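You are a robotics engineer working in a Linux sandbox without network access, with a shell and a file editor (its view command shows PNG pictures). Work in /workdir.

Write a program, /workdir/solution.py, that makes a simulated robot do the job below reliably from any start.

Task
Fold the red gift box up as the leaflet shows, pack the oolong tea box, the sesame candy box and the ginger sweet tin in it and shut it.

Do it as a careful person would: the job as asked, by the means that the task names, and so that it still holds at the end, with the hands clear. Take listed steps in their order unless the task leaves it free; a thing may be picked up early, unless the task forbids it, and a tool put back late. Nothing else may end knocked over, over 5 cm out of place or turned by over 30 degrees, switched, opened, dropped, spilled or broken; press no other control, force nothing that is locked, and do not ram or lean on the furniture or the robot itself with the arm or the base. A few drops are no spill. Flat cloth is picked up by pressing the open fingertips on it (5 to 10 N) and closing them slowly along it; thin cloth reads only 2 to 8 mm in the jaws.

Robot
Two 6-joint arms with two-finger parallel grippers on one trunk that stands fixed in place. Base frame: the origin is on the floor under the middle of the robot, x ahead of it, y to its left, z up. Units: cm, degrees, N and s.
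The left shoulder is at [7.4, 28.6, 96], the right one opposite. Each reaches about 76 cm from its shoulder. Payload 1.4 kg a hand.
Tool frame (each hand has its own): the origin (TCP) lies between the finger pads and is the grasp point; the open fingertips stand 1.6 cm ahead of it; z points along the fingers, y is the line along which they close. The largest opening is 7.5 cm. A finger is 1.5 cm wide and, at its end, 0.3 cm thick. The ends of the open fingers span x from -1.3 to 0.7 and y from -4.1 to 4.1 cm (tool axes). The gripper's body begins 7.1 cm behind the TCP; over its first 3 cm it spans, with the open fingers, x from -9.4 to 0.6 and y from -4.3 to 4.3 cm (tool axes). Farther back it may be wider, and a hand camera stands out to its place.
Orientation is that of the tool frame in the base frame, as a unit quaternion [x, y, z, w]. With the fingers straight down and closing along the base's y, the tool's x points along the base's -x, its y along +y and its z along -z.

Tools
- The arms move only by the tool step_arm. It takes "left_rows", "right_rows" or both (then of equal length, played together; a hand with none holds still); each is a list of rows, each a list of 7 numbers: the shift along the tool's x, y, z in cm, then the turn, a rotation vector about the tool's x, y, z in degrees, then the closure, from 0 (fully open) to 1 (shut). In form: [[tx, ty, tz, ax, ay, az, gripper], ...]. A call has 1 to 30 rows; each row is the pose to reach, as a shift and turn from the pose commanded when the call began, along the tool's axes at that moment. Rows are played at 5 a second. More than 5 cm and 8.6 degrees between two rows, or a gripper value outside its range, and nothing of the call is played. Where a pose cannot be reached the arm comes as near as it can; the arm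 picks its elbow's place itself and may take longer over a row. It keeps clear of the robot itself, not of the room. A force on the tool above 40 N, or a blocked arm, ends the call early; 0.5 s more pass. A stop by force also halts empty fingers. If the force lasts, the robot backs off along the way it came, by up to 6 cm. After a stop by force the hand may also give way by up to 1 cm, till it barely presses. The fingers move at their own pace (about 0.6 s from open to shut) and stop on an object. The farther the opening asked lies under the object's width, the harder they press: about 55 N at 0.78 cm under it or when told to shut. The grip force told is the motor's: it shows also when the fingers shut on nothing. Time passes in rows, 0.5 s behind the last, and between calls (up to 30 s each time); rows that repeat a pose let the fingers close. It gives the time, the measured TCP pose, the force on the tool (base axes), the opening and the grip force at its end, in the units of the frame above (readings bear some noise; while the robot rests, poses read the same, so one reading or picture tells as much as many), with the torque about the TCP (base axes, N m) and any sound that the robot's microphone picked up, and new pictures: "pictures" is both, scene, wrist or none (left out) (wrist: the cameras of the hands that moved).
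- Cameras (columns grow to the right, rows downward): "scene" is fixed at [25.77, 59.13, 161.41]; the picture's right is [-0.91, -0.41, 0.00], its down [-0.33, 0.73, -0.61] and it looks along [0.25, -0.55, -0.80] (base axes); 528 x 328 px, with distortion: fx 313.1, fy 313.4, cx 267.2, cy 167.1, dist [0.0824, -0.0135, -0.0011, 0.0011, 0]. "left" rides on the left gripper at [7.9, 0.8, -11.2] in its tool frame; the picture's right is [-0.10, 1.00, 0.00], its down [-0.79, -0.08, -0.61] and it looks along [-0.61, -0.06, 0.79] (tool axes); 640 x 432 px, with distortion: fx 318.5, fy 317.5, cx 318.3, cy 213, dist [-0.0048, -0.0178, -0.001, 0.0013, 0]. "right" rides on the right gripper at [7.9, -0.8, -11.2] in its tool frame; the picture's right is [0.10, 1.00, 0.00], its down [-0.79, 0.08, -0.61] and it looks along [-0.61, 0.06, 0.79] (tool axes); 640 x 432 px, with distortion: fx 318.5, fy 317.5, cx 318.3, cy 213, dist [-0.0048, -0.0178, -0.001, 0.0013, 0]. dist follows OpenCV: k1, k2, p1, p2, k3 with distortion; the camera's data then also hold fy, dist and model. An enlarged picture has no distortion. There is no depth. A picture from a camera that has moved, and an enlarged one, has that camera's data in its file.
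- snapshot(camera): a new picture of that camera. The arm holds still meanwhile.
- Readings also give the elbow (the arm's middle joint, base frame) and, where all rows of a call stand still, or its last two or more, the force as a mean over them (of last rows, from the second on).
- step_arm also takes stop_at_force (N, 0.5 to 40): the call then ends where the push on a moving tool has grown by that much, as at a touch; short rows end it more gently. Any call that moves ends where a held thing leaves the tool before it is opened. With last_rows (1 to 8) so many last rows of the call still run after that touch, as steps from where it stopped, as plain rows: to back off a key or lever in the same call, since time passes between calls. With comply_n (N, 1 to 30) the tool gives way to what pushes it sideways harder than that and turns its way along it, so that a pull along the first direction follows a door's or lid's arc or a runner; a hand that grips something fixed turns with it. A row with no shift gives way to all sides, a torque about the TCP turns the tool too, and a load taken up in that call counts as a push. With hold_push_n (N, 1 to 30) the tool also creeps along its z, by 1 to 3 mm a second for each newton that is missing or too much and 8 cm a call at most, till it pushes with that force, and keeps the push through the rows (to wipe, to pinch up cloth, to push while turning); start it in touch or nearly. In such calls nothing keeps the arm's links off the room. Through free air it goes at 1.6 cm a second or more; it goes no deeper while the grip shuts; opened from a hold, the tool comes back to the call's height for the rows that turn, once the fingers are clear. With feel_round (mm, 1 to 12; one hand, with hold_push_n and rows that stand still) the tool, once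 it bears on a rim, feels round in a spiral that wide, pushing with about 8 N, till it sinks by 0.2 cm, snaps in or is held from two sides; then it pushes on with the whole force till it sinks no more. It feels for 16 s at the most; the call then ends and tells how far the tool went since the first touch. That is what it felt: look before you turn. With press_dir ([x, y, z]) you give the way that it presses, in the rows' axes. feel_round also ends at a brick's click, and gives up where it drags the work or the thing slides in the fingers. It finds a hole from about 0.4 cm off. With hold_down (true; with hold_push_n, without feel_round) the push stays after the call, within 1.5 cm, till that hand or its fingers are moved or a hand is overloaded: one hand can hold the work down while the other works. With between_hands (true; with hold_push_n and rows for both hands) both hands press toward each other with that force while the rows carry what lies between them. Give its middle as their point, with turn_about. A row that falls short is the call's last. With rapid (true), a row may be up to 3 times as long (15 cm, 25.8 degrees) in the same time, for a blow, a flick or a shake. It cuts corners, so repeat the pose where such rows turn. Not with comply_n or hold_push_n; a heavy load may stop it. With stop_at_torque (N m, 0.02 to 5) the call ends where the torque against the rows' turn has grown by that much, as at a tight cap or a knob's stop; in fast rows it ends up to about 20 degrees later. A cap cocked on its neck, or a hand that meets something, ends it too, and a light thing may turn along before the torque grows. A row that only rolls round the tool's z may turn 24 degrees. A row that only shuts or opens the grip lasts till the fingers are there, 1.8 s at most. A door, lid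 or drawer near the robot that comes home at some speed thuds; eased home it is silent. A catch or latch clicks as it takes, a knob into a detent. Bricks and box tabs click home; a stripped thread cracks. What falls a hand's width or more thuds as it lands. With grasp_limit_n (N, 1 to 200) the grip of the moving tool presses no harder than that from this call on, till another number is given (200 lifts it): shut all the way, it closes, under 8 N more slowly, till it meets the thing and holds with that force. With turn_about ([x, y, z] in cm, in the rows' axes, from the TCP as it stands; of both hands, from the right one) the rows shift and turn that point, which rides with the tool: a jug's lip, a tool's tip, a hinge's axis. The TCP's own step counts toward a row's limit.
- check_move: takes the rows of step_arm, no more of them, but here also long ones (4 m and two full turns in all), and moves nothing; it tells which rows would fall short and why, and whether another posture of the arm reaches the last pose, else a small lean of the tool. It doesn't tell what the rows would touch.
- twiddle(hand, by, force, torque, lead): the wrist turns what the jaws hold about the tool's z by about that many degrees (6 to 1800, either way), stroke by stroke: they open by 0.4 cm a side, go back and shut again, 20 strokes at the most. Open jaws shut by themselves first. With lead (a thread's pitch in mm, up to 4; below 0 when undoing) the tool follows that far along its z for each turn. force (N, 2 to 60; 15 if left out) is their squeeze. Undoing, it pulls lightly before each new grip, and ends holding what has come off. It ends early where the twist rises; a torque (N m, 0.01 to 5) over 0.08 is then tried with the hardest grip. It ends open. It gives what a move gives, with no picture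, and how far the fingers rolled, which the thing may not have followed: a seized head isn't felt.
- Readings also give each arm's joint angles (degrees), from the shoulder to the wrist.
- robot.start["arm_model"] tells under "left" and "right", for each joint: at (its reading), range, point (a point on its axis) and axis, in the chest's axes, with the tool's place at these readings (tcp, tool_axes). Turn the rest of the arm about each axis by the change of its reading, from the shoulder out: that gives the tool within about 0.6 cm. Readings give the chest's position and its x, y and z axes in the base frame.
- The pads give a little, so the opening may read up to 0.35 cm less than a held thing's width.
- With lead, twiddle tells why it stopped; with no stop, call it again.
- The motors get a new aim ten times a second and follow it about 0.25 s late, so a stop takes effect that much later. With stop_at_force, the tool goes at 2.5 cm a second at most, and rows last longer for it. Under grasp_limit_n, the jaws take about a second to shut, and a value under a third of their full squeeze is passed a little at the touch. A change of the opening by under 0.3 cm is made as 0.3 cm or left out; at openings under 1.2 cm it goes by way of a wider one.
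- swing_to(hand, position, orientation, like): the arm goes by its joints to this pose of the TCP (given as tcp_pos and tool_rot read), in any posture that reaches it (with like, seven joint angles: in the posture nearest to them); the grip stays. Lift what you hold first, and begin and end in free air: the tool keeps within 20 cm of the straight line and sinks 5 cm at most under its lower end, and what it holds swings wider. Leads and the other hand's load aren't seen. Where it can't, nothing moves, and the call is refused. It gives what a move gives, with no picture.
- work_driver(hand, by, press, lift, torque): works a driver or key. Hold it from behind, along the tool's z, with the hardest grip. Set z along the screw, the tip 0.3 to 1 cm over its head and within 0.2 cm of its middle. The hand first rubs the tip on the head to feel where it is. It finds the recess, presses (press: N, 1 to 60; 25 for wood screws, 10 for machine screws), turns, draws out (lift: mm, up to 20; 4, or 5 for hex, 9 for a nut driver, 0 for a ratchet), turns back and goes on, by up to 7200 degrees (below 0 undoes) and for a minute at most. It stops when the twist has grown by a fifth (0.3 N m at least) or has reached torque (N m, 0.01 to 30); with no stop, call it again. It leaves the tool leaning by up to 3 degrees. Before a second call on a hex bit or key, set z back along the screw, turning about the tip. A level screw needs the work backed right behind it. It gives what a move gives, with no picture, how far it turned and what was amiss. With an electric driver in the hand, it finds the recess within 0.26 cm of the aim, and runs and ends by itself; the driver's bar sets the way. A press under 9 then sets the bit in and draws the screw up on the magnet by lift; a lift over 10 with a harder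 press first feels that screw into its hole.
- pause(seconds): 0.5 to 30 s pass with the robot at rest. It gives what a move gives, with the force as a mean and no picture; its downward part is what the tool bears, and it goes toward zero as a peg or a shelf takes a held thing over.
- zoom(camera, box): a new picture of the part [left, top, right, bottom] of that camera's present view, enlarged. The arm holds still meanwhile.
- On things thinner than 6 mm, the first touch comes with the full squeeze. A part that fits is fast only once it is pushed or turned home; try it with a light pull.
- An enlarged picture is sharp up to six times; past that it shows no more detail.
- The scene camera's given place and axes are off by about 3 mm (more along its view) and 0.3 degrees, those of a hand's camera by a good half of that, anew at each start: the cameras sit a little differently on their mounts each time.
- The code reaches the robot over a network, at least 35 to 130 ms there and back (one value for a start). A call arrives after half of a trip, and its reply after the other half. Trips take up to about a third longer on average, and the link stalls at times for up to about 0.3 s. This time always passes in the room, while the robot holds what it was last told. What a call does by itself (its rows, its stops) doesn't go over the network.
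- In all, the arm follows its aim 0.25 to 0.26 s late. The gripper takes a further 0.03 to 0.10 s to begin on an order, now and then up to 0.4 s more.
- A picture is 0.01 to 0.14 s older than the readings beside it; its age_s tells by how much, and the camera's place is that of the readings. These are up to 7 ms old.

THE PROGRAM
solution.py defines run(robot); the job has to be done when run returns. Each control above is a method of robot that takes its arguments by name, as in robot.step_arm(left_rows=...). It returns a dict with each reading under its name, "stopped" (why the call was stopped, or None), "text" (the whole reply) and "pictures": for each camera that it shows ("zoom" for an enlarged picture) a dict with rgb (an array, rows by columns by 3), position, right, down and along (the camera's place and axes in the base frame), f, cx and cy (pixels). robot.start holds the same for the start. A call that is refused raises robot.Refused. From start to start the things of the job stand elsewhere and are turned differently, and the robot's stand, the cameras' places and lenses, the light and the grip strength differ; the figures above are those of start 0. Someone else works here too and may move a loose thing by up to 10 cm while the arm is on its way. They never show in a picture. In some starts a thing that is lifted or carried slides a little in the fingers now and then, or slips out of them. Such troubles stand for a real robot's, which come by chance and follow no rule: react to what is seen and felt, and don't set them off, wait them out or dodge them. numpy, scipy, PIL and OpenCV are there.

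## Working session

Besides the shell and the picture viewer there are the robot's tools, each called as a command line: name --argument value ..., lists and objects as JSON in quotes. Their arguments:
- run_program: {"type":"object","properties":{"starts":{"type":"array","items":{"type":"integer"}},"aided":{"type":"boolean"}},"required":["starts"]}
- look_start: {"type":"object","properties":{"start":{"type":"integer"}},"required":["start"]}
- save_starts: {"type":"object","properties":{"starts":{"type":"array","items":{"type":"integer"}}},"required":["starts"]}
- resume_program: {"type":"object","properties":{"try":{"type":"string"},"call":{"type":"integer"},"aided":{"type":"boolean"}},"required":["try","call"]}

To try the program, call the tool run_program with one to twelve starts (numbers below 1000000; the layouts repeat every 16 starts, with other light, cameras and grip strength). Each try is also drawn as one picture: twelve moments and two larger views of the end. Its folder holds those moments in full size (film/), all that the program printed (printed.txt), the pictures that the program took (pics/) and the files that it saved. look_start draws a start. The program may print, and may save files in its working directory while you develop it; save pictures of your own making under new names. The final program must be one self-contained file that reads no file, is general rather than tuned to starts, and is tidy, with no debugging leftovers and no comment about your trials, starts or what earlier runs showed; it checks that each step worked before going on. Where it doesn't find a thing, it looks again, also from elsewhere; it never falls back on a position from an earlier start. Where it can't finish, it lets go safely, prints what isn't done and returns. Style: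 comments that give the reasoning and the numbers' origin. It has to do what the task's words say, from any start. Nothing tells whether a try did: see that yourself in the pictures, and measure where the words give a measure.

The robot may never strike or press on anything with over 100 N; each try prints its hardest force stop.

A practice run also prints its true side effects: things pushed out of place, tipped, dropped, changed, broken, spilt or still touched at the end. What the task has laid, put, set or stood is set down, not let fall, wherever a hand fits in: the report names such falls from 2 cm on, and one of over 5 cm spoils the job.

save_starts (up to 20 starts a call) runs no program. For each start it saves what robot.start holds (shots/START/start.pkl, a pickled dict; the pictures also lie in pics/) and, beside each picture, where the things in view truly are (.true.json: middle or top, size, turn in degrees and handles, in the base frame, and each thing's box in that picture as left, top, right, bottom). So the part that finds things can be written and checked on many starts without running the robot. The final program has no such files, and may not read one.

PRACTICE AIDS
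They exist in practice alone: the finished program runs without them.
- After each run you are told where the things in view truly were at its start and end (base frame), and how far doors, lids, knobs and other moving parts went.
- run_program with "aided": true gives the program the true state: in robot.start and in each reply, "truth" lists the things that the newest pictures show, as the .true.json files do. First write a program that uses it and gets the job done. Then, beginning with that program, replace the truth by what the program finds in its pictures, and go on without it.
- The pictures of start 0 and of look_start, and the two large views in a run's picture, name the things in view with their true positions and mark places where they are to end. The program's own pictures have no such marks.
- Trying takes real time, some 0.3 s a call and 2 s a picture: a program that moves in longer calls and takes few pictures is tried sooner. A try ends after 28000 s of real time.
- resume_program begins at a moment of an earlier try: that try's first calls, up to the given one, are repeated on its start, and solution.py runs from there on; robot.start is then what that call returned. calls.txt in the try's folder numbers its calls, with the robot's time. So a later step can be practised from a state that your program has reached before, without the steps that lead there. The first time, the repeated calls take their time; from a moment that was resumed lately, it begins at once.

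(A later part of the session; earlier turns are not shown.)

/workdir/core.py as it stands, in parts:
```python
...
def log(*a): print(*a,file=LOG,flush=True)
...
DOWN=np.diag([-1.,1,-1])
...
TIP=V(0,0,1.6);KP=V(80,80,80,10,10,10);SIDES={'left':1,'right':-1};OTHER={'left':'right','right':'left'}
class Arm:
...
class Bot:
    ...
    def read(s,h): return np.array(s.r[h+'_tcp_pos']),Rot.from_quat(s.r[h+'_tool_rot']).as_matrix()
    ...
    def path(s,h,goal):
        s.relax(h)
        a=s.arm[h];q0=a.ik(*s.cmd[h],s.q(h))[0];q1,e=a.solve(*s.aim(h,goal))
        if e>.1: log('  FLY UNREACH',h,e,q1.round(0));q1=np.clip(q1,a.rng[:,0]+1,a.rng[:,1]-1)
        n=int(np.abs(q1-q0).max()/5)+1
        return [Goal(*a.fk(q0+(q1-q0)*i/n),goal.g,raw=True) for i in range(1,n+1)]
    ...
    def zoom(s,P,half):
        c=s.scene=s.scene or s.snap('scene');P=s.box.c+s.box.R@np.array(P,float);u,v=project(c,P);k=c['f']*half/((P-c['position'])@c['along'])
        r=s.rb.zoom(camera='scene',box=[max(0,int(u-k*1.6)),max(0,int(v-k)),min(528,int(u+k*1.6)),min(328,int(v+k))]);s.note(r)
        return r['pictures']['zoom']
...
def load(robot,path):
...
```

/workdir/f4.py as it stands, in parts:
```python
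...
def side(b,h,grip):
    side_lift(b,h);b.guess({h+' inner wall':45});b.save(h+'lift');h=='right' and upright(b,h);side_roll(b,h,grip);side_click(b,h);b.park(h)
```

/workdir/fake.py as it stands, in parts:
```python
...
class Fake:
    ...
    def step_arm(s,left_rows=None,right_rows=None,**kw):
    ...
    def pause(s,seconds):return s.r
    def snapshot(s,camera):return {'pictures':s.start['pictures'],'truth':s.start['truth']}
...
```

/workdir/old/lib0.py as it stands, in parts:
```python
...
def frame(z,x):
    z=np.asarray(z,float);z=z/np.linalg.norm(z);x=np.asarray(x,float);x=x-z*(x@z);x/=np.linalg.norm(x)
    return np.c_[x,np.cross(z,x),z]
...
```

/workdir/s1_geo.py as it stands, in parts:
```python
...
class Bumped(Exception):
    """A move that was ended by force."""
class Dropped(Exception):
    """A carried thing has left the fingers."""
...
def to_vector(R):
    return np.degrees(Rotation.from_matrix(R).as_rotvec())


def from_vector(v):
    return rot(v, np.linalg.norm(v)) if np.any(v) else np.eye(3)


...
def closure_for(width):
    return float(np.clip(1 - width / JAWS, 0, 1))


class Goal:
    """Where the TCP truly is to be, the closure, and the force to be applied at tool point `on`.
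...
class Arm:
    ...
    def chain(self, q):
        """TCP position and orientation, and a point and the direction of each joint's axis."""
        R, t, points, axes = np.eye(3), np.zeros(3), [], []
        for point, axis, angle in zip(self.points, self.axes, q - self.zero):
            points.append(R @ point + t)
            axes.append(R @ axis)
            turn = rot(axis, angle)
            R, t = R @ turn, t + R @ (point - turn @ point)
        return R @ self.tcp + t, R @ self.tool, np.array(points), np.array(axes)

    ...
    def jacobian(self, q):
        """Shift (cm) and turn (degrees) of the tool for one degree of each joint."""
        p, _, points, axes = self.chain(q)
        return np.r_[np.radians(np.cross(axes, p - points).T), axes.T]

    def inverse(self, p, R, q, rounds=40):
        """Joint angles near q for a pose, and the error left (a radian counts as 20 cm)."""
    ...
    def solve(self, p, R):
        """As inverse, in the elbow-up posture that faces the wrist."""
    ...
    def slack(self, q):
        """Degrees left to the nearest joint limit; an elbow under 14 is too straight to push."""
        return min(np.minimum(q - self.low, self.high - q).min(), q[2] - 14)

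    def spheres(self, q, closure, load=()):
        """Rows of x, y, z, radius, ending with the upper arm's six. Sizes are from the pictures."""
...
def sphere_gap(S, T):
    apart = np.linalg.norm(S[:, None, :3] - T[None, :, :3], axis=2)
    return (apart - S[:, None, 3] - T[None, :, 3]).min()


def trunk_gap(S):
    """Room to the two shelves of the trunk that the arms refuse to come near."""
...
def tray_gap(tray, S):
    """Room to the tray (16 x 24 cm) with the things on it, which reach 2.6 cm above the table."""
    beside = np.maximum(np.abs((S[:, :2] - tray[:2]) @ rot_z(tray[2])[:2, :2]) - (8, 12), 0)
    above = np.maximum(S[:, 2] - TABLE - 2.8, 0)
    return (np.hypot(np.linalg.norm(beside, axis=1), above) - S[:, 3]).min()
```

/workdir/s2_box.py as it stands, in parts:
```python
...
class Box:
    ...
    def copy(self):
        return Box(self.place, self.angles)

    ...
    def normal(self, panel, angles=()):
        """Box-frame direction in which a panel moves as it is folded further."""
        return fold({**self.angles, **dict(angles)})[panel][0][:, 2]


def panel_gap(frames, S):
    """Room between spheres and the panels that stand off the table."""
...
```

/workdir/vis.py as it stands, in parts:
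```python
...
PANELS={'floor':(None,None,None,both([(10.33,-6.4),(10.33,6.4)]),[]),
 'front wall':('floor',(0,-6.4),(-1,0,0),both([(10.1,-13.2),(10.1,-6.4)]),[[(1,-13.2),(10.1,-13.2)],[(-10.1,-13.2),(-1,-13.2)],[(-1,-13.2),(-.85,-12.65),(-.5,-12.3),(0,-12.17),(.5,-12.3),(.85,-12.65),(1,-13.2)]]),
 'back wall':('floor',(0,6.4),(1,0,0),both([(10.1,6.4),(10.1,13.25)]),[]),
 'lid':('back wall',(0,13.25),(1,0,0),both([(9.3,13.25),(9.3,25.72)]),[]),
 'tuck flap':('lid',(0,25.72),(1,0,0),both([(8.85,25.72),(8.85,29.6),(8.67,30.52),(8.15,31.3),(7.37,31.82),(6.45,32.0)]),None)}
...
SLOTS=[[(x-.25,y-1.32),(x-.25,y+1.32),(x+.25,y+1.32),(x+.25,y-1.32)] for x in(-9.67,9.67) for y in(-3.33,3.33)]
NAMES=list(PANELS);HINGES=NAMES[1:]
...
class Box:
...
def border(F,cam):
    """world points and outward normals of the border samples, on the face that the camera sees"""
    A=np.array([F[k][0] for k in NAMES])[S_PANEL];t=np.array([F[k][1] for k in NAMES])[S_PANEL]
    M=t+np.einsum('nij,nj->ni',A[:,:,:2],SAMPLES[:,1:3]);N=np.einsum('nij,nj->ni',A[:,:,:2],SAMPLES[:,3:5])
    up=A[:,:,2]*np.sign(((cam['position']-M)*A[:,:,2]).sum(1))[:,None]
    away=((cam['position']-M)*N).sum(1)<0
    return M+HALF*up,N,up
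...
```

```bash
cd /workdir; cat > s4_bot.py <<'E'

# ------------------------------------------------------------------------------------ the robot

class Bot:
    """The robot, and what is known about the things in front of it."""

    def __init__(self, robot):
        self.robot, self.now = robot, robot.start
        chest = np.array(self.now['chest position'])
        self.arm = {h: Arm(self.now['arm_model'][h], chest, h) for h in END}
        self.command = {h: self.reading(h) for h in END}
        self.closure = {h: closure_for(self.width(h)) for h in END}
        self.offset = {h: np.zeros(6) for h in END}     # true less read joint angles, from pictures
        self.trim = {h: np.zeros(6) for h in END}       # added to the command to cancel a lag
        self.goal = {}                                  # each hand's latest goal
        self.load = {h: [] for h in END}                # tool-frame spheres of what a hand carries
        self.scene = self.now['pictures']['scene']
        self.box = self.tray = self.edge = self.grip = self.scene_grey = None

    # ---- readings

    def joints(self, hand):
        return np.array(self.now[hand + '_joint angles'])[Arm.JOINTS]

    def width(self, hand):
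        return self.now[hand + '_width']

    def reading(self, hand):
        return np.array(self.now[hand + '_tcp_pos']), Rotation.from_quat(self.now[hand + '_tool_rot']).as_matrix()

    def error(self, hand):
        """Shift and turn that take the tool from where it is read to where it is."""
        return self.arm[hand].jacobian(self.joints(hand)) @ self.offset[hand]

    def pose(self, hand):
        (p, R), error = self.reading(hand), self.error(hand)
        return p + error[:3], from_vector(error[3:]) @ R

    def tip(self, hand, point=TIP):
        """Where a point of the tool is in the box frame."""
        p, R = self.pose(hand)
        return self.box.R.T @ (p + R @ point - self.box.origin)

    def angle(self, *hinges):
        return sum(self.box.angles[name] for name in hinges)

    # ---- moves

    def at(self, place, R, closure=None, point=TIP, force=None):
        """The goal that puts a point of the tool at `place`; all is given in the box frame."""
        B = self.box.R
        return Goal(self.box.origin + B @ (np.array(place, float) - R @ point), B @ R, closure,
                    None if force is None else B @ np.array(force, float))

    def aim(self, hand, goal):
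        """The pose to command. The joints are springs, so a force is a matter of aiming beyond."""
        if goal.raw:
            return goal.p, goal.R
        arm = self.arm[hand]
        q, miss = arm.inverse(goal.p, goal.R, self.joints(hand), 12)
        if miss > .1:
            q = arm.solve(goal.p, goal.R)[0]
        p1, R1, points, axes = arm.chain(q)
        q = q - self.offset[hand] + self.trim[hand]
        if goal.force is not None:
            q = q + np.degrees(np.cross(axes, p1 + R1 @ goal.on - points) @ goal.force / 100 / STIFFNESS)
        p2, R2 = arm.pose(q)
        return goal.p + p2 - p1, R2 @ R1.T @ goal.R

    def rows(self, hand, goals, speed, turn):
        """Poses through the goals, at most `speed` cm and `turn` degrees apart, all within reach."""
        arm, q, closure = self.arm[hand], self.joints(hand), self.closure[hand]
        rows, last = [], self.command[hand]
        for goal in goals:
            self.goal[hand] = goal
            closure = closure if goal.closure is None else goal.closure
            target = self.aim(hand, goal)
            for p, R in between(last, target, steps(last, target, speed, turn)):
                q, miss = arm.inverse(p, R, q)
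                if miss > .1:
                    p, R = arm.pose(np.clip(q, arm.low + 1, arm.high - 1))
                rows.append((p, R, closure))
            last = target
        return rows

    def play(self, rows, **options):
        """Send up to 30 of the rows; gives how many of them were played."""
        call, source, last = {h: [] for h in rows}, [], dict(self.command)
        for i, row in enumerate(zip(*rows.values())):
            count = max(steps(last[h], r, 4.9, 8.5) for h, r in zip(rows, row))
            if i and len(source) + count > 30:
                break
            source += [i] * count
            for h, (p, R, closure) in zip(rows, row):
                p0, R0 = self.command[h]
                call[h] += [[*map(float, R0.T @ (p1 - p0)), *map(float, to_vector(R0.T @ R1)), float(closure)]
                            for p1, R1 in between(last[h], (p, R), count)]
                last[h] = p, R
        self.now = self.robot.step_arm(**{h + '_rows': call[h] for h in rows}, **options)
        done = source[-1] + 1
        if self.now['stopped']:
            # Any stop makes the measured poses the commanded ones, for both hands.
            row = re.search(r'row (\d+)', self.now['stopped'])
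            done = source[min(int(row.group(1)), len(source)) - 1] + 1 if row else done
            last = {h: self.reading(h) for h in END}
        elif 'out of reach' in self.now['text']:
            last.update({h: self.reading(h) for h in rows})
        self.command = last
        self.closure.update({h: rows[h][done - 1][2] for h in rows})
        return done

    def go(self, goals, speed=3., turn=8., **options):
        """Move one or both hands through their lists of goals; gives the replies' text."""
        rows = {h: self.rows(h, goals[h], speed, turn) for h in goals}
        count = max(map(len, rows.values()))
        rows = {h: r + r[-1:] * (count - len(r)) for h, r in rows.items()}
        text = ''
        while count:
            done = self.play(rows, **options)
            rows, count = {h: r[done:] for h, r in rows.items()}, count - done
            text, stop = text + self.now['text'], self.now['stopped']
            if not stop:
                continue
            for h in END.keys() - rows.keys():      # the stop has ended the other hand's push
                if h in self.goal and self.goal[h].force is not None:
                    self.play({h: self.rows(h, [self.goal[h]], 1.5, 8)})
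            if 'left the tool' not in stop:
                raise Bumped(text)
            if any(self.load[h] for h in rows):
                raise Dropped(text)
        return text

    def move(self, hand, *goals, **options):
        return self.go({hand: goals}, **options)

    def track(self, hand, *goals, free=None, **options):
        """Go from goal to goal and trim away what lag is left, but for that along `free`.

        The wrist gives up to 0.65 cm for each newton, so a pushing tip would leave its path.
        """
        weight, limit = vec(1, 1, 1, .35, .35, .35), vec(2.5, 2.5, 2.5, 9, 9, 5)
        for goal in goals:
            self.move(hand, goal, **options)
            p, R = self.pose(hand)
            lag = np.r_[goal.p - p, to_vector(goal.R @ R.T)]
            if free is not None:
                n = goal.force / np.linalg.norm(goal.force) if free is True else self.box.R @ free
                lag[:3] -= n * (n @ (goal.p + goal.R @ TIP - p - R @ TIP))
            J = weight[:, None] * self.arm[hand].jacobian(self.joints(hand))
            step = J.T @ np.linalg.solve(J @ J.T + .002 * np.eye(6), weight * lag)
            self.trim[hand] = np.clip(self.trim[hand] + .7 * step, -limit, limit)

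    def relax(self, hand):
        self.trim[hand] = np.zeros(6)

    def wait(self, seconds):
        self.now = self.robot.pause(seconds=seconds)

    def room(self, hand, q, closure, frames, other):
        """The least gap between an arm at joint angles q and everything else."""
        S = self.arm[hand].spheres(q, closure, self.load[hand])
        gaps = [panel_gap(frames, S), sphere_gap(S, other) - .5, trunk_gap(S) + 1.5,
                (S[:, 2] - S[:, 3]).min() - TABLE - .3, q[2] / 6 - 1.5]
        return min(gaps if self.tray is None else gaps + [tray_gap(self.tray, S)])

    def ends(self, hand, goal):
        """Joint angles of the present command and of the command for the goal."""
        self.relax(hand)
        arm = self.arm[hand]
        start = arm.inverse(*self.command[hand], self.joints(hand))[0]
        return start, np.clip(arm.solve(*self.aim(hand, goal))[0], arm.low + 1, arm.high - 1)

    def route(self, hand, postures, closure):
        """Raw goals along straight lines in joint space."""
        return [Goal(*self.arm[hand].pose(q), closure, raw=True) for q in sweep(postures)]

    def travel(self, hand, goal, wanted=2.5):
        """Go to a goal through free air, on a way that keeps `wanted` cm off everything known."""
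        arm, mate = self.arm[hand], OTHER[hand]
        closure = self.closure[hand] if goal.closure is None else goal.closure
        frames = self.box.frames() if self.box else {}
        commanded = self.arm[mate].inverse(*self.command[mate], self.joints(mate))[0]
        other = np.vstack([self.arm[mate].spheres(q, self.closure[mate]) for q in (self.joints(mate), commanded)])
        start, end = self.ends(hand, goal)

        def room(q):
            return self.room(hand, q + self.offset[hand], closure, frames, other)

        def shortfall(vias, give_up):
            # Close to a tight start or end no more room can be asked than there is.
            postures, worst = sweep([start, *vias, end]), 0
            for q in postures[::5] + postures:
                need = min([wanted] + [gap - .3 + .2 * np.linalg.norm(arm.pose(q)[0] - p) for p, gap in tight])
                worst = max(worst, need - room(q))
                if worst > give_up:
                    break
            return worst

        def raised(q, up, back):
            p, R = arm.pose(q)
            return np.clip(arm.inverse(p + (0, 0, up) - back * R[:, 2], R, q, 8)[0], arm.low + 5, arm.high - 5)

        tight = [(arm.pose(q)[0], room(q)) for q in (start, end)]
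        plain = [[]] + [[raised(q, up, back) for q in (start, end)]
                        for up, back in ((5, 0), (0, 5), (12, 0), (8, 6), (22, 0), (32, 0))]
        dice, least, best = np.random.default_rng(0), 99, []
        for i in range(250):
            if i < len(plain):
                vias = plain[i]
            else:
                vias = [np.clip(q + dice.normal(size=6) * dice.choice([4, 10, 20]), arm.low + 5, arm.high - 5)
                        for q in (best if i % 2 and best else plain[1 + i // 2 % 6])]
            lack = shortfall(vias, least)
            if lack < least:
                least, best = lack, vias
            if least <= 0:
                break
        self.move(hand, *self.route(hand, [start, *best, end], goal.closure))
        self.goal[hand] = goal

    def park(self, *hands):
        """Wait above the table's near corners, the camera looking down at the work."""
        for hand in hands:
            self.travel(hand, Goal((32, 38 if hand == 'left' else -30, 96), DOWN))

    def back_off(self, hand, by=7):
        """Take the push off and draw the hand back along its fingers."""
        self.relax(hand)
        p, R = self.pose(hand)
        self.move(hand, Goal(p - .5 * R[:, 2], R), Goal(p - by * R[:, 2] + (0, 0, 2), R), speed=1.5)

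    # ---- pictures

    def picture(self, camera):
        return self.robot.snapshot(camera=camera)['pictures'][camera]

    def hand_view(self, hand):
        return View(self.picture(hand), pivot=self.reading(hand)[0], error=self.error(hand), doubt=(.5, 1.5))

    def scene_view(self, points, margin=4):
        """An enlarged picture from the scene camera that holds the points."""
        height, width = self.scene['rgb'].shape[:2]
        u = project(self.scene, points)
        pad = margin * self.scene['f'] / np.linalg.norm(points.mean(0) - self.scene['position'])
        low, high = np.clip([u.min(0) - pad, u.max(0) + pad], 0, (width, height))
        low = np.minimum(low, (width - 40, height - 25))
        window = [int(x) for x in (*low, *np.maximum(high, low + (40, 25)))]
        return View(self.robot.zoom(camera='scene', box=window)['pictures']['zoom'], grey=self.scene_grey)

    def learn(self, hand, view):
        """Put a hand camera's fitted error down to offsets of the arm's joints."""
        if view.hits > 30:
            J = self.arm[hand].jacobian(self.joints(hand))
            damping = np.diag([.003] * 3 + [.03] * 3)
            self.offset[hand] += J.T @ np.linalg.solve(J @ J.T + damping, view.error - view.prior)

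    def look(self, hand):
        """Find where the hand is from its picture of the box, which is taken to be as last seen."""
        view = self.hand_view(hand)
        register(self.box, view)
        self.learn(hand, view)

    def see(self, *hands, guess=(), spread=8., moved=1.):
        """Find the box anew with the scene camera and these hands' cameras.

        `guess` gives hinges that have been turned, to within about `spread` degrees, and `moved`
        by how many cm the box may have slid.
        """
        self.box.angles.update(guess)
        views = [self.scene_view(self.box.corners())] + [self.hand_view(h) for h in hands]
        follow(self.box, views, dict.fromkeys(dict(guess), spread), moved)
        for hand, view in zip(hands, views[1:]):
            self.learn(hand, view)

    def approach(self, hand, goal):
        """Travel to goal(), a place just off the box, and look; follow if the box has been moved."""
        for _ in range(3):
            before = self.box.place.copy()
            self.travel(hand, goal())
            self.see(hand)
            if np.abs((self.box.place - before) / (1.5, 1.5, 6)).max() < 1:
                break

    # ---- where to work

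    def best_place(self, usual, keys):
        """A place for the box near the usual one, on the table and clear of the tray, at which
        the key poses (hand, goal at the box's present place) are well within reach."""
        B, origin = self.box.R, self.box.origin
        keys = [(self.arm[h], B.T @ (g.p - origin), B.T @ g.R, g.closure or 0) for h, g in keys]

        def cost(place):
            box = Box(place, self.box.angles)
            corners = box.corners()
            gaps = [self.clearance(box), corners[:4, 0].min() - self.edge + 1]
            for arm, p, R, closure in keys:
                q, miss = arm.solve(box.origin + box.R @ p, box.R @ R)
                S = arm.spheres(q, closure)
                gaps += [arm.slack(q) / 5 - 2 * miss, trunk_gap(S) + .5, tray_gap(self.tray, S) + .5]
            return (np.maximum(2 - np.array(gaps), 0) ** 2).sum() + .01 * (((place - usual) / (1, 1, 2)) ** 2).sum()

        place = np.array(usual, float)
        least = cost(place)
        for size in (4, 2, 1):
            moves = [k * size * axis for axis in np.diag([1, 1, 3.]) for k in (1, -1)]
            while True:
                costs = [cost(place + move) for move in moves]
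                if min(costs) >= least:
                    break
                least, place = min(costs), place + moves[np.argmin(costs)]
        return place

    def clearance(self, box):
        """Room between the card and the tray, or the leaflet's stand at the table's far side."""
        points = border_points(box.frames())[0][::4]
        return min(tray_gap(self.tray, np.c_[points, np.zeros(len(points))]), self.edge + 55 - points[:, 0].max())


def steps(a, b, speed, turn):
    """Into how many rows the way from pose a to pose b has to be cut."""
    ratio = max(np.linalg.norm(b[0] - a[0]) / speed, np.linalg.norm(to_vector(a[1].T @ b[1])) / turn)
    return max(1, int(np.ceil(ratio)))


def between(a, b, count):
    turn = to_vector(a[1].T @ b[1])
    return [(a[0] + (b[0] - a[0]) * t, a[1] @ from_vector(turn * t)) for t in np.arange(1, count + 1) / count]


def sweep(postures):
    """Joint angles at most 4 degrees apart along the lines from each posture to the next."""
    return [q for a, b in zip(postures, postures[1:])
            for q in np.linspace(a, b, int(np.abs(b - a).max() / 4) + 2)[1:]]

E
cat > s3_see.py <<'E'

# -------------------------------------------------------------------------------------- seeing

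def border_samples(step=.45):
    """Points along the panels' borders: panel, x, y and outward normal in the flat blank, and
    kind (0 crease, 1 cut edge, 2 edge of a slot)."""
    samples = []
    for i, (name, (_, point, axis, outline, cuts)) in enumerate(PANELS.items()):
        sides = list(zip(outline, outline[1:] + outline[:1]))
        if cuts is None:
            k = 1 if axis[0] else 0
            cut = [(a, b) for a, b in sides if not a[k] == b[k] == point[k]]
        else:
            cut = [side for line in cuts for side in zip(line, line[1:])]
        creases = [(a, b) for a, b in sides if (a, b) not in cut and np.hypot(*np.subtract(a, b)) > 3
                   and not (a[1] == b[1] < -13 or abs(a[0] + b[0]) > 49)]
        slots = [side for s in SLOTS for side in zip(s, s[1:] + s[:1])] if name == 'floor' else []
        for kind, lines in enumerate((creases, cut, slots)):
            for a, b in lines:
                d = np.subtract(b, a)
                length = np.hypot(*d)
                count = max(1, int(length / step / (1 if kind else 2)))
                samples += [(i, *(a + d * (t + .5) / count), d[1] / length, -d[0] / length, kind) for t in range(count)]
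    return np.array(samples)


def hung_on(name):
    return [name] + [x for child in HINGES if PANELS[child][0] == name for x in hung_on(child)]


SAMPLES = border_samples()
SAMPLE_PANEL, SAMPLE_KIND = SAMPLES[:, 0].astype(int), SAMPLES[:, 5]
TURNS_WITH = {name: np.isin(SAMPLE_PANEL, [NAMES.index(x) for x in hung_on(name)]) for name in HINGES}


def border_points(frames):
    """The samples' places in the card's middle, their outward normals and their panels' normals."""
    R = np.array([frames[name][0] for name in NAMES])[SAMPLE_PANEL]
    t = np.array([frames[name][1] for name in NAMES])[SAMPLE_PANEL]
    return (t + np.einsum('nij,nj->ni', R[:, :, :2], SAMPLES[:, 1:3]),
            np.einsum('nij,nj->ni', R[:, :, :2], SAMPLES[:, 3:5]), R[:, :, 2])


def ray_hits(frames, eye, points):
    """For rays from the eye through the points (at 1): where each panel is met, else inf."""
    hits = np.full((len(NAMES), len(points)), np.inf)
    for i, name in enumerate(NAMES):
        R, t = frames[name]
        start, way = (eye - t) @ R, (points - eye) @ R
        s = -start[2] / np.where(np.abs(way[:, 2]) < 1e-9, 1e-9, way[:, 2])
        edges = np.roll(OUTLINE[name], -1, 0) - OUTLINE[name]
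        inward = np.c_[-edges[:, 1], edges[:, 0]]
        inside = ((start[:2] + s[:, None] * way[:, :2]) @ inward.T >= (OUTLINE[name] * inward).sum(1)).all(1)
        hits[i] = np.where(inside & (s > 0), s, np.inf)
    return hits


def project(camera, points):
    d = points - camera['position']
    z = np.maximum(d @ camera['along'], .5)
    x, y = d @ camera['right'] / z, d @ camera['down'] / z
    if camera.get('dist') is not None:
        k1, k2, p1, p2, k3 = camera['dist']
        r2 = np.minimum(x * x + y * y, 2.5)
        k = 1 + r2 * (k1 + r2 * (k2 + r2 * k3))
        x, y = x * k + 2 * p1 * x * y + p2 * (r2 + 2 * x * x), y * k + p1 * (r2 + 2 * y * y) + 2 * p2 * x * y
    return np.stack([camera['f'] * x + camera['cx'], (camera.get('fy') or camera['f']) * y + camera['cy']], -1)


def sample(image, u):
    return cv2.remap(image, np.float32(u[..., 0]), np.float32(u[..., 1]), cv2.INTER_LINEAR, borderValue=0)


class View:
    """A picture, its colour classes and the error of its camera's place (shift, turn about pivot)."""

    def __init__(self, picture, pivot=None, error=(0,) * 6, doubt=(1e-3, 1e-3), grey=None):
        self.picture, self.hits = picture, 0
        self.pivot = np.array(picture['position'] if pivot is None else pivot, float)
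        self.error, self.prior, self.doubt = np.array(error, float), np.array(error, float), np.repeat(doubt, 3)
        image = cv2.GaussianBlur(picture['rgb'].astype(np.float32), (0, 0), .6) + 4
        if grey is None:        # a hand camera has the grey gripper at the foot of its picture
            grey = np.median(image[395:425, 230:400].reshape(-1, 3), 0)
        r, g, b = cv2.split(image * np.float32(np.mean(grey) / np.array(grey)))
        self.rg, self.gb = np.log(r / g), np.log(g / b)
        self.red = np.float32((self.rg > .62) & (self.gb < .35 + .3 * (self.rg - .62)))
        self.pale = np.float32((self.rg < .5) & (self.gb > .16) & (g > 38))     # wood, or cut card
        self.level = g - .42 * r        # about 0 on red card, however it is lit

    def camera(self):
        R = from_vector(self.error[3:])
        axes = {k: R @ np.array(self.picture[k]) for k in ('right', 'down', 'along')}
        position = self.pivot + self.error[:3] + R @ (np.array(self.picture['position']) - self.pivot)
        return {**self.picture, **axes, 'position': position}


def visible(frames, camera, shape):
    """The samples that should show as an edge of red: their numbers, places, pixels and normals."""
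    middle, out, up = border_points(frames)
    eye = camera['position']
    up = up * np.sign(((eye - middle) * up).sum(1))[:, None]
    P = middle + HALF_CARD * up
    distance = np.linalg.norm(eye - P, axis=1)
    ray = (eye - P) / distance[:, None]
    u = project(camera, P)
    along = project(camera, P + .05 * np.cross(up, out)) - u
    n = np.c_[along[:, 1], -along[:, 0]] / (np.linalg.norm(along, axis=1)[:, None] + 1e-9)
    n *= np.sign(((project(camera, P + .05 * out) - u) * n).sum(1))[:, None]
    i = np.flatnonzero(((P - eye) @ camera['along'] > 4) & (u > 4).all(1) & (u < np.array(shape[1::-1]) - 5).all(1)
                       & ((ray * up).sum(1) > .13))
    pixel, across = distance[i] / camera['f'], n[i, :1] * camera['right'] + n[i, 1:] * camera['down']
    inside = ray_hits(frames, eye, P[i] - 2.5 * pixel[:, None] * across)
    inside[SAMPLE_PANEL[i], np.arange(len(i))] = np.inf
    cut_face = 2 * HALF_CARD * np.abs((up[i] * across).sum(1)) * ((ray[i] * out[i]).sum(1) > 0)
    outside = ray_hits(frames, eye, P[i] + (cut_face + .1 + 2 * pixel)[:, None] * across).min(0)
    shows_cut = (SAMPLE_KIND[i] == 2) | (SAMPLE_KIND[i] == 1) & (cut_face > 1.5 * pixel)
    i = i[(inside.min(0) > 1) & (np.isinf(outside) | shows_cut & (outside > 1))]
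    return i, P[i], u[i], n[i]


def find_edges(view, u, n, reach):
    """Along each normal, how many pixels away red card gives way to wood or to a pale cut edge."""
    s = np.arange(-reach - 3, reach + 3.01, .5)
    line = u[:, None] + n[:, None] * s[None, :, None]
    level, red, pale = (sample(image, line) for image in (view.level, view.red, view.pale))
    pale_beyond = np.maximum(np.maximum(pale[:, 12:], pale[:, 10:-2]), pale[:, 8:-4])
    rise = (level[:, 7:-5] - level[:, 5:-7]) * ((red[:, :-12] > .5) & (pale_beyond > .5))
    s = s[6:-6]
    best = ((.9 * np.minimum(rise, 25) + .1 * rise) * (1 - .5 * np.abs(s) / reach)).argmax(1)
    weight = np.maximum(rise, 0) ** 2 * (np.abs(s - s[best, None]) <= 1.01)
    return (weight * s).sum(1) / (weight.sum(1) + 1e-9), rise[np.arange(len(u)), best] > 5


def refine(box, views, hinges, moved, reaches, prior=None):
    """Fit the cameras' errors, the box's place and the hinges (name: doubt) to the edges found."""
    def state(b):
        return np.r_[b.place, [b.angles[name] for name in hinges]]

    prior, count = state(prior or box), 3 + len(hinges)
    doubt = np.r_[moved, moved, 3 * moved, list(hinges.values()), np.concatenate([v.doubt for v in views])]
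    for reach in reaches:
        frames, rows, offsets = box.frames(), [], []
        for m, view in enumerate(views):
            camera = view.camera()
            i, P, u, n = visible(frames, camera, view.red.shape)
            view.hits = 0
            if not len(i):
                continue
            off, found = find_edges(view, u, n, reach)
            i, P, n, off = i[found], P[found], n[found], off[found]
            view.hits = int((np.abs(off) < 1.5).sum())
            d = P - camera['position']
            z = d @ camera['along']
            across = n[:, :1] * camera['right'] + n[:, 1:] * camera['down']
            slope = camera['f'] / z[:, None] * (across - ((across * d).sum(1) / z)[:, None] * camera['along'])
            J = np.zeros((len(i), len(doubt)))
            J[:, :2], J[:, 2] = slope[:, :2], np.radians(np.cross(P - box.origin, slope)[:, 2])
            for j, name in enumerate(hinges):
                parent, point, axis = PANELS[name][:3]
                R, t = frames[parent]
                J[:, 3 + j] = np.radians(np.cross(P - t - R @ vec(*point, 0), slope) @ (R @ axis)) * TURNS_WITH[name][i]
            turning = np.radians(np.cross(P - view.pivot - view.error[:3], slope))
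            J[:, count + 6 * m:count + 6 * m + 6] = -np.c_[slope, turning]
            # An edge is good to 1.5 pixels and the model to 1.5 mm; creases are less sharp.
            weight = np.where(SAMPLE_KIND[i] > 0, 1, .5) / np.hypot(1.5, .15 * camera['f'] / z)
            rows.append(J * weight[:, None])
            offsets.append(off * weight)
        if not rows:
            return
        J, off = np.vstack(rows), np.concatenate(offsets)
        strayed = np.r_[state(box) - prior, np.concatenate([v.error - v.prior for v in views])]
        step = np.zeros(len(doubt))
        for scale in (reach / 4, reach / 7, reach / 10):
            trust = 1 / (1 + ((off - J @ step) / max(scale, .4)) ** 2)
            step = np.linalg.solve(J.T @ (J * trust[:, None]) + np.diag(doubt ** -2.),
                                   J.T @ (trust * off) - strayed / doubt ** 2)
        box.place += step[:3]
        for name, change in zip(hinges, step[3:]):
            box.angles[name] += change
        for view, change in zip(views, step[count:].reshape(-1, 6)):
            view.error += change


def register(box, view):
    refine(box.copy(), [view], {}, 1e-3, (36, 24, 16, 10, 6, 4, 3, 3))


def follow(box, views, hinges, moved):
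    refine(box, views, hinges, moved, (24, 16, 10, 6, 4, 3, 3))

E
python3 - <<'E'
import re
s=open('/workdir/runs/072_start15/log.txt').read()
import glob
for f in glob.glob('/workdir/runs/06*/log.txt'):
    for l in open(f):
        if 'STOP' in l:print(f[14:17],l[:110].strip())
E
```

```text
062 STOP  stopped in row 3 (right hand): the arm was blocked; the commanded pose is now the measured one
060 STOP  stopped in row 2 (right hand): the held thing left the tool; the commanded pose is now the measured on
060 STOP  stopped in row 10 (right hand): the arm was blocked; the commanded pose is now the measured one
067 STOP  stopped in row 3 (left hand): the held thing left the tool; the commanded pose is now the measured one
064 STOP  stopped in row 2 (right hand): the held thing left the tool; the commanded pose is now the measured on
```

```bash
cd /workdir; grep -h "^set\|^free\|^rise\|^up \|^down\|^in \|^fold\|^shut\|^F " runs/067_start15/log.txt runs/064_start15/log.txt runs/061_start15/log.txt runs/046_start15/log.txt| cut -c1-110; head -12 runs/046_start15/log.txt | cut -c1-120;  grep -h "^t \|^\[" runs/04[6-9]_start15/log.txt | head -8 | cut -c1-100
```

```text
set [0, 11, 35] [-25.77  -2.34   8.43] [ 0.  2. -1.] [0. 0. 0. 0. 0. 0.]
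in [0, 11, 35] [91, 89, 90, 92] [-21.71  -2.01   2.37] [ 0. -0. -0. -1. -1.  1.]
fold [18, 22, 61] [91, 89, 90, 92] [-16.85  -1.95   6.09] [ 1. -1.  1. -1. -2.  2.]
rise [58, 23, 74] [91, 89, 90, 92] [-11.21  -1.99   8.14] [ 1. -1.  1. -0. -1.  1.]
up [90, 22, 76] [91, 89, 90, 92] [-6.35 -1.87  7.15] [ 0.  0. -1. -1.  1.  1.]
down [84, 20, 108] [91, 89, 89, 90] [-6.96  0.4   5.01] [-1.  1.  0.  1.  2. -0.]
shut [90, 40, 128] [91, 89] [-10.04   1.58   2.7 ] [-0. -3.  2.] 1.8
shut [90, 44, 127] [91, 89] [-10.06   1.58   2.69] [-2. -3.  2.] 1.61
shut [90, 46, 126] [91, 89] [-10.08   1.59   2.7 ] [-1. -3.  2.] 1.49
shut [90, 49, 125] [91, 89] [-10.15   1.59   2.68] [-1. -2.  1.] 1.37
F 15 [90, 80, 100] [90, 89] [-10.49   1.44   2.06] [ -1. -10.  28.] 0.96
in [0, 0, 26] [84, 87, 90, 91] [22.53 -1.3   1.74] [ 1.  1. -0.  0.  0.  0.]
fold [17, 13, 61] [84, 87, 90, 91] [16.93 -2.1   5.82] [ 1. -0. -1. -1. -2.  1.]
rise [64, 11, 82] [84, 87, 90, 91] [10.78 -2.02  9.06] [ 0.  1. -1. -1. -0.  1.]
up [90, 11, 109] [84, 87, 90, 91] [ 6.47 -1.28  7.18] [-0.  2. -1.  1.  1. -0.]
down [90, 13, 140] [89, 87, 90, 90] [ 7.24 -0.58  3.96] [-1.  1.  1.  4.  2. -1.]
shut [90, 44, 127] [89, 87] [9.63 3.14 4.  ] [ 3. -4.  2.] 1.56
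shut [90, 50, 124] [89, 87] [9.66 3.07 3.94] [-1. -0.  1.] 1.32
shut [90, 53, 123] [89, 87] [9.72 3.09 3.9 ] [-1. -0.  1.] 1.2
shut [90, 55, 122] [89, 87] [9.71 3.04 3.89] [-1. -1.  2.] 1.08
F 15 [90, 61, 119] [89, 87] [9.78 2.79 3.39] [ 1. -2. 19.] 0.89
F 22 [90, 67, 113] [88, 87] [9.95 2.5  2.84] [-0. -1. 24.] 0.91
F 27 [90, 78, 102] [88, 87] [10.09  2.35  2.07] [-1. -1. 28.] 0.91
F 27 [90, 90, 90] [87, 88] [9.94 2.48 1.96] [-1. -2. 29.] 1.22
set [0, 7, 1] [-4.95 34.82  3.13] [-2. -2. -0.]
free [50, 9, 5] [-4.19 22.59 26.35] [-4. -2. -2.] [0. 0. 0. 0. 0. 0.] 5.21
drag [48.7 10.7  4. ]
drag [46.5 12.4  3. ]
drag [45.8 12.7  1. ]
SAVED dragged t 25.1
hold t 35.7 l tip [-5.04  3.84  0.1 ] F [ 1.  4. 21.] w 0.0
t 8 0 0.24895605083676742 [ -5.03 -13.12   0.23]
[0, 5, 8, 11, 15, 21, 33]
32 [ -5.07 -12.15   3.72]
12 [ -4.77 -16.46   1.64]
SAVED flift t 62.9
  reg  r 25 / 73 [-0.1  0.1  0.1  0.   0.4  0.2] sd [0.21 0.43 0.21]
   BOX  74.0 [46.0, 13.1, 74.1] 3.0 0 front=108
t 8 0 0.24895605083676742 [ -5.03 -13.12   0.23]
[0, 5, 8, 11, 15, 21, 33]
[-4.86 32.02 -0.01] [0.21 5.   2.3 ]
[-4.92 32.04 -0.01] [-0.24  5.13  3.1 ]
[-8.37  5.75 11.71] [ -1.9  -10.54   0.65]
[-7.17  1.17 10.46] [ -1.89 -10.5    0.65]
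[-6.31  1.13  6.57] [-2.97 -9.21  1.16]
[-5.34  8.36  4.82] [-5.09 -7.5  -0.03]
```

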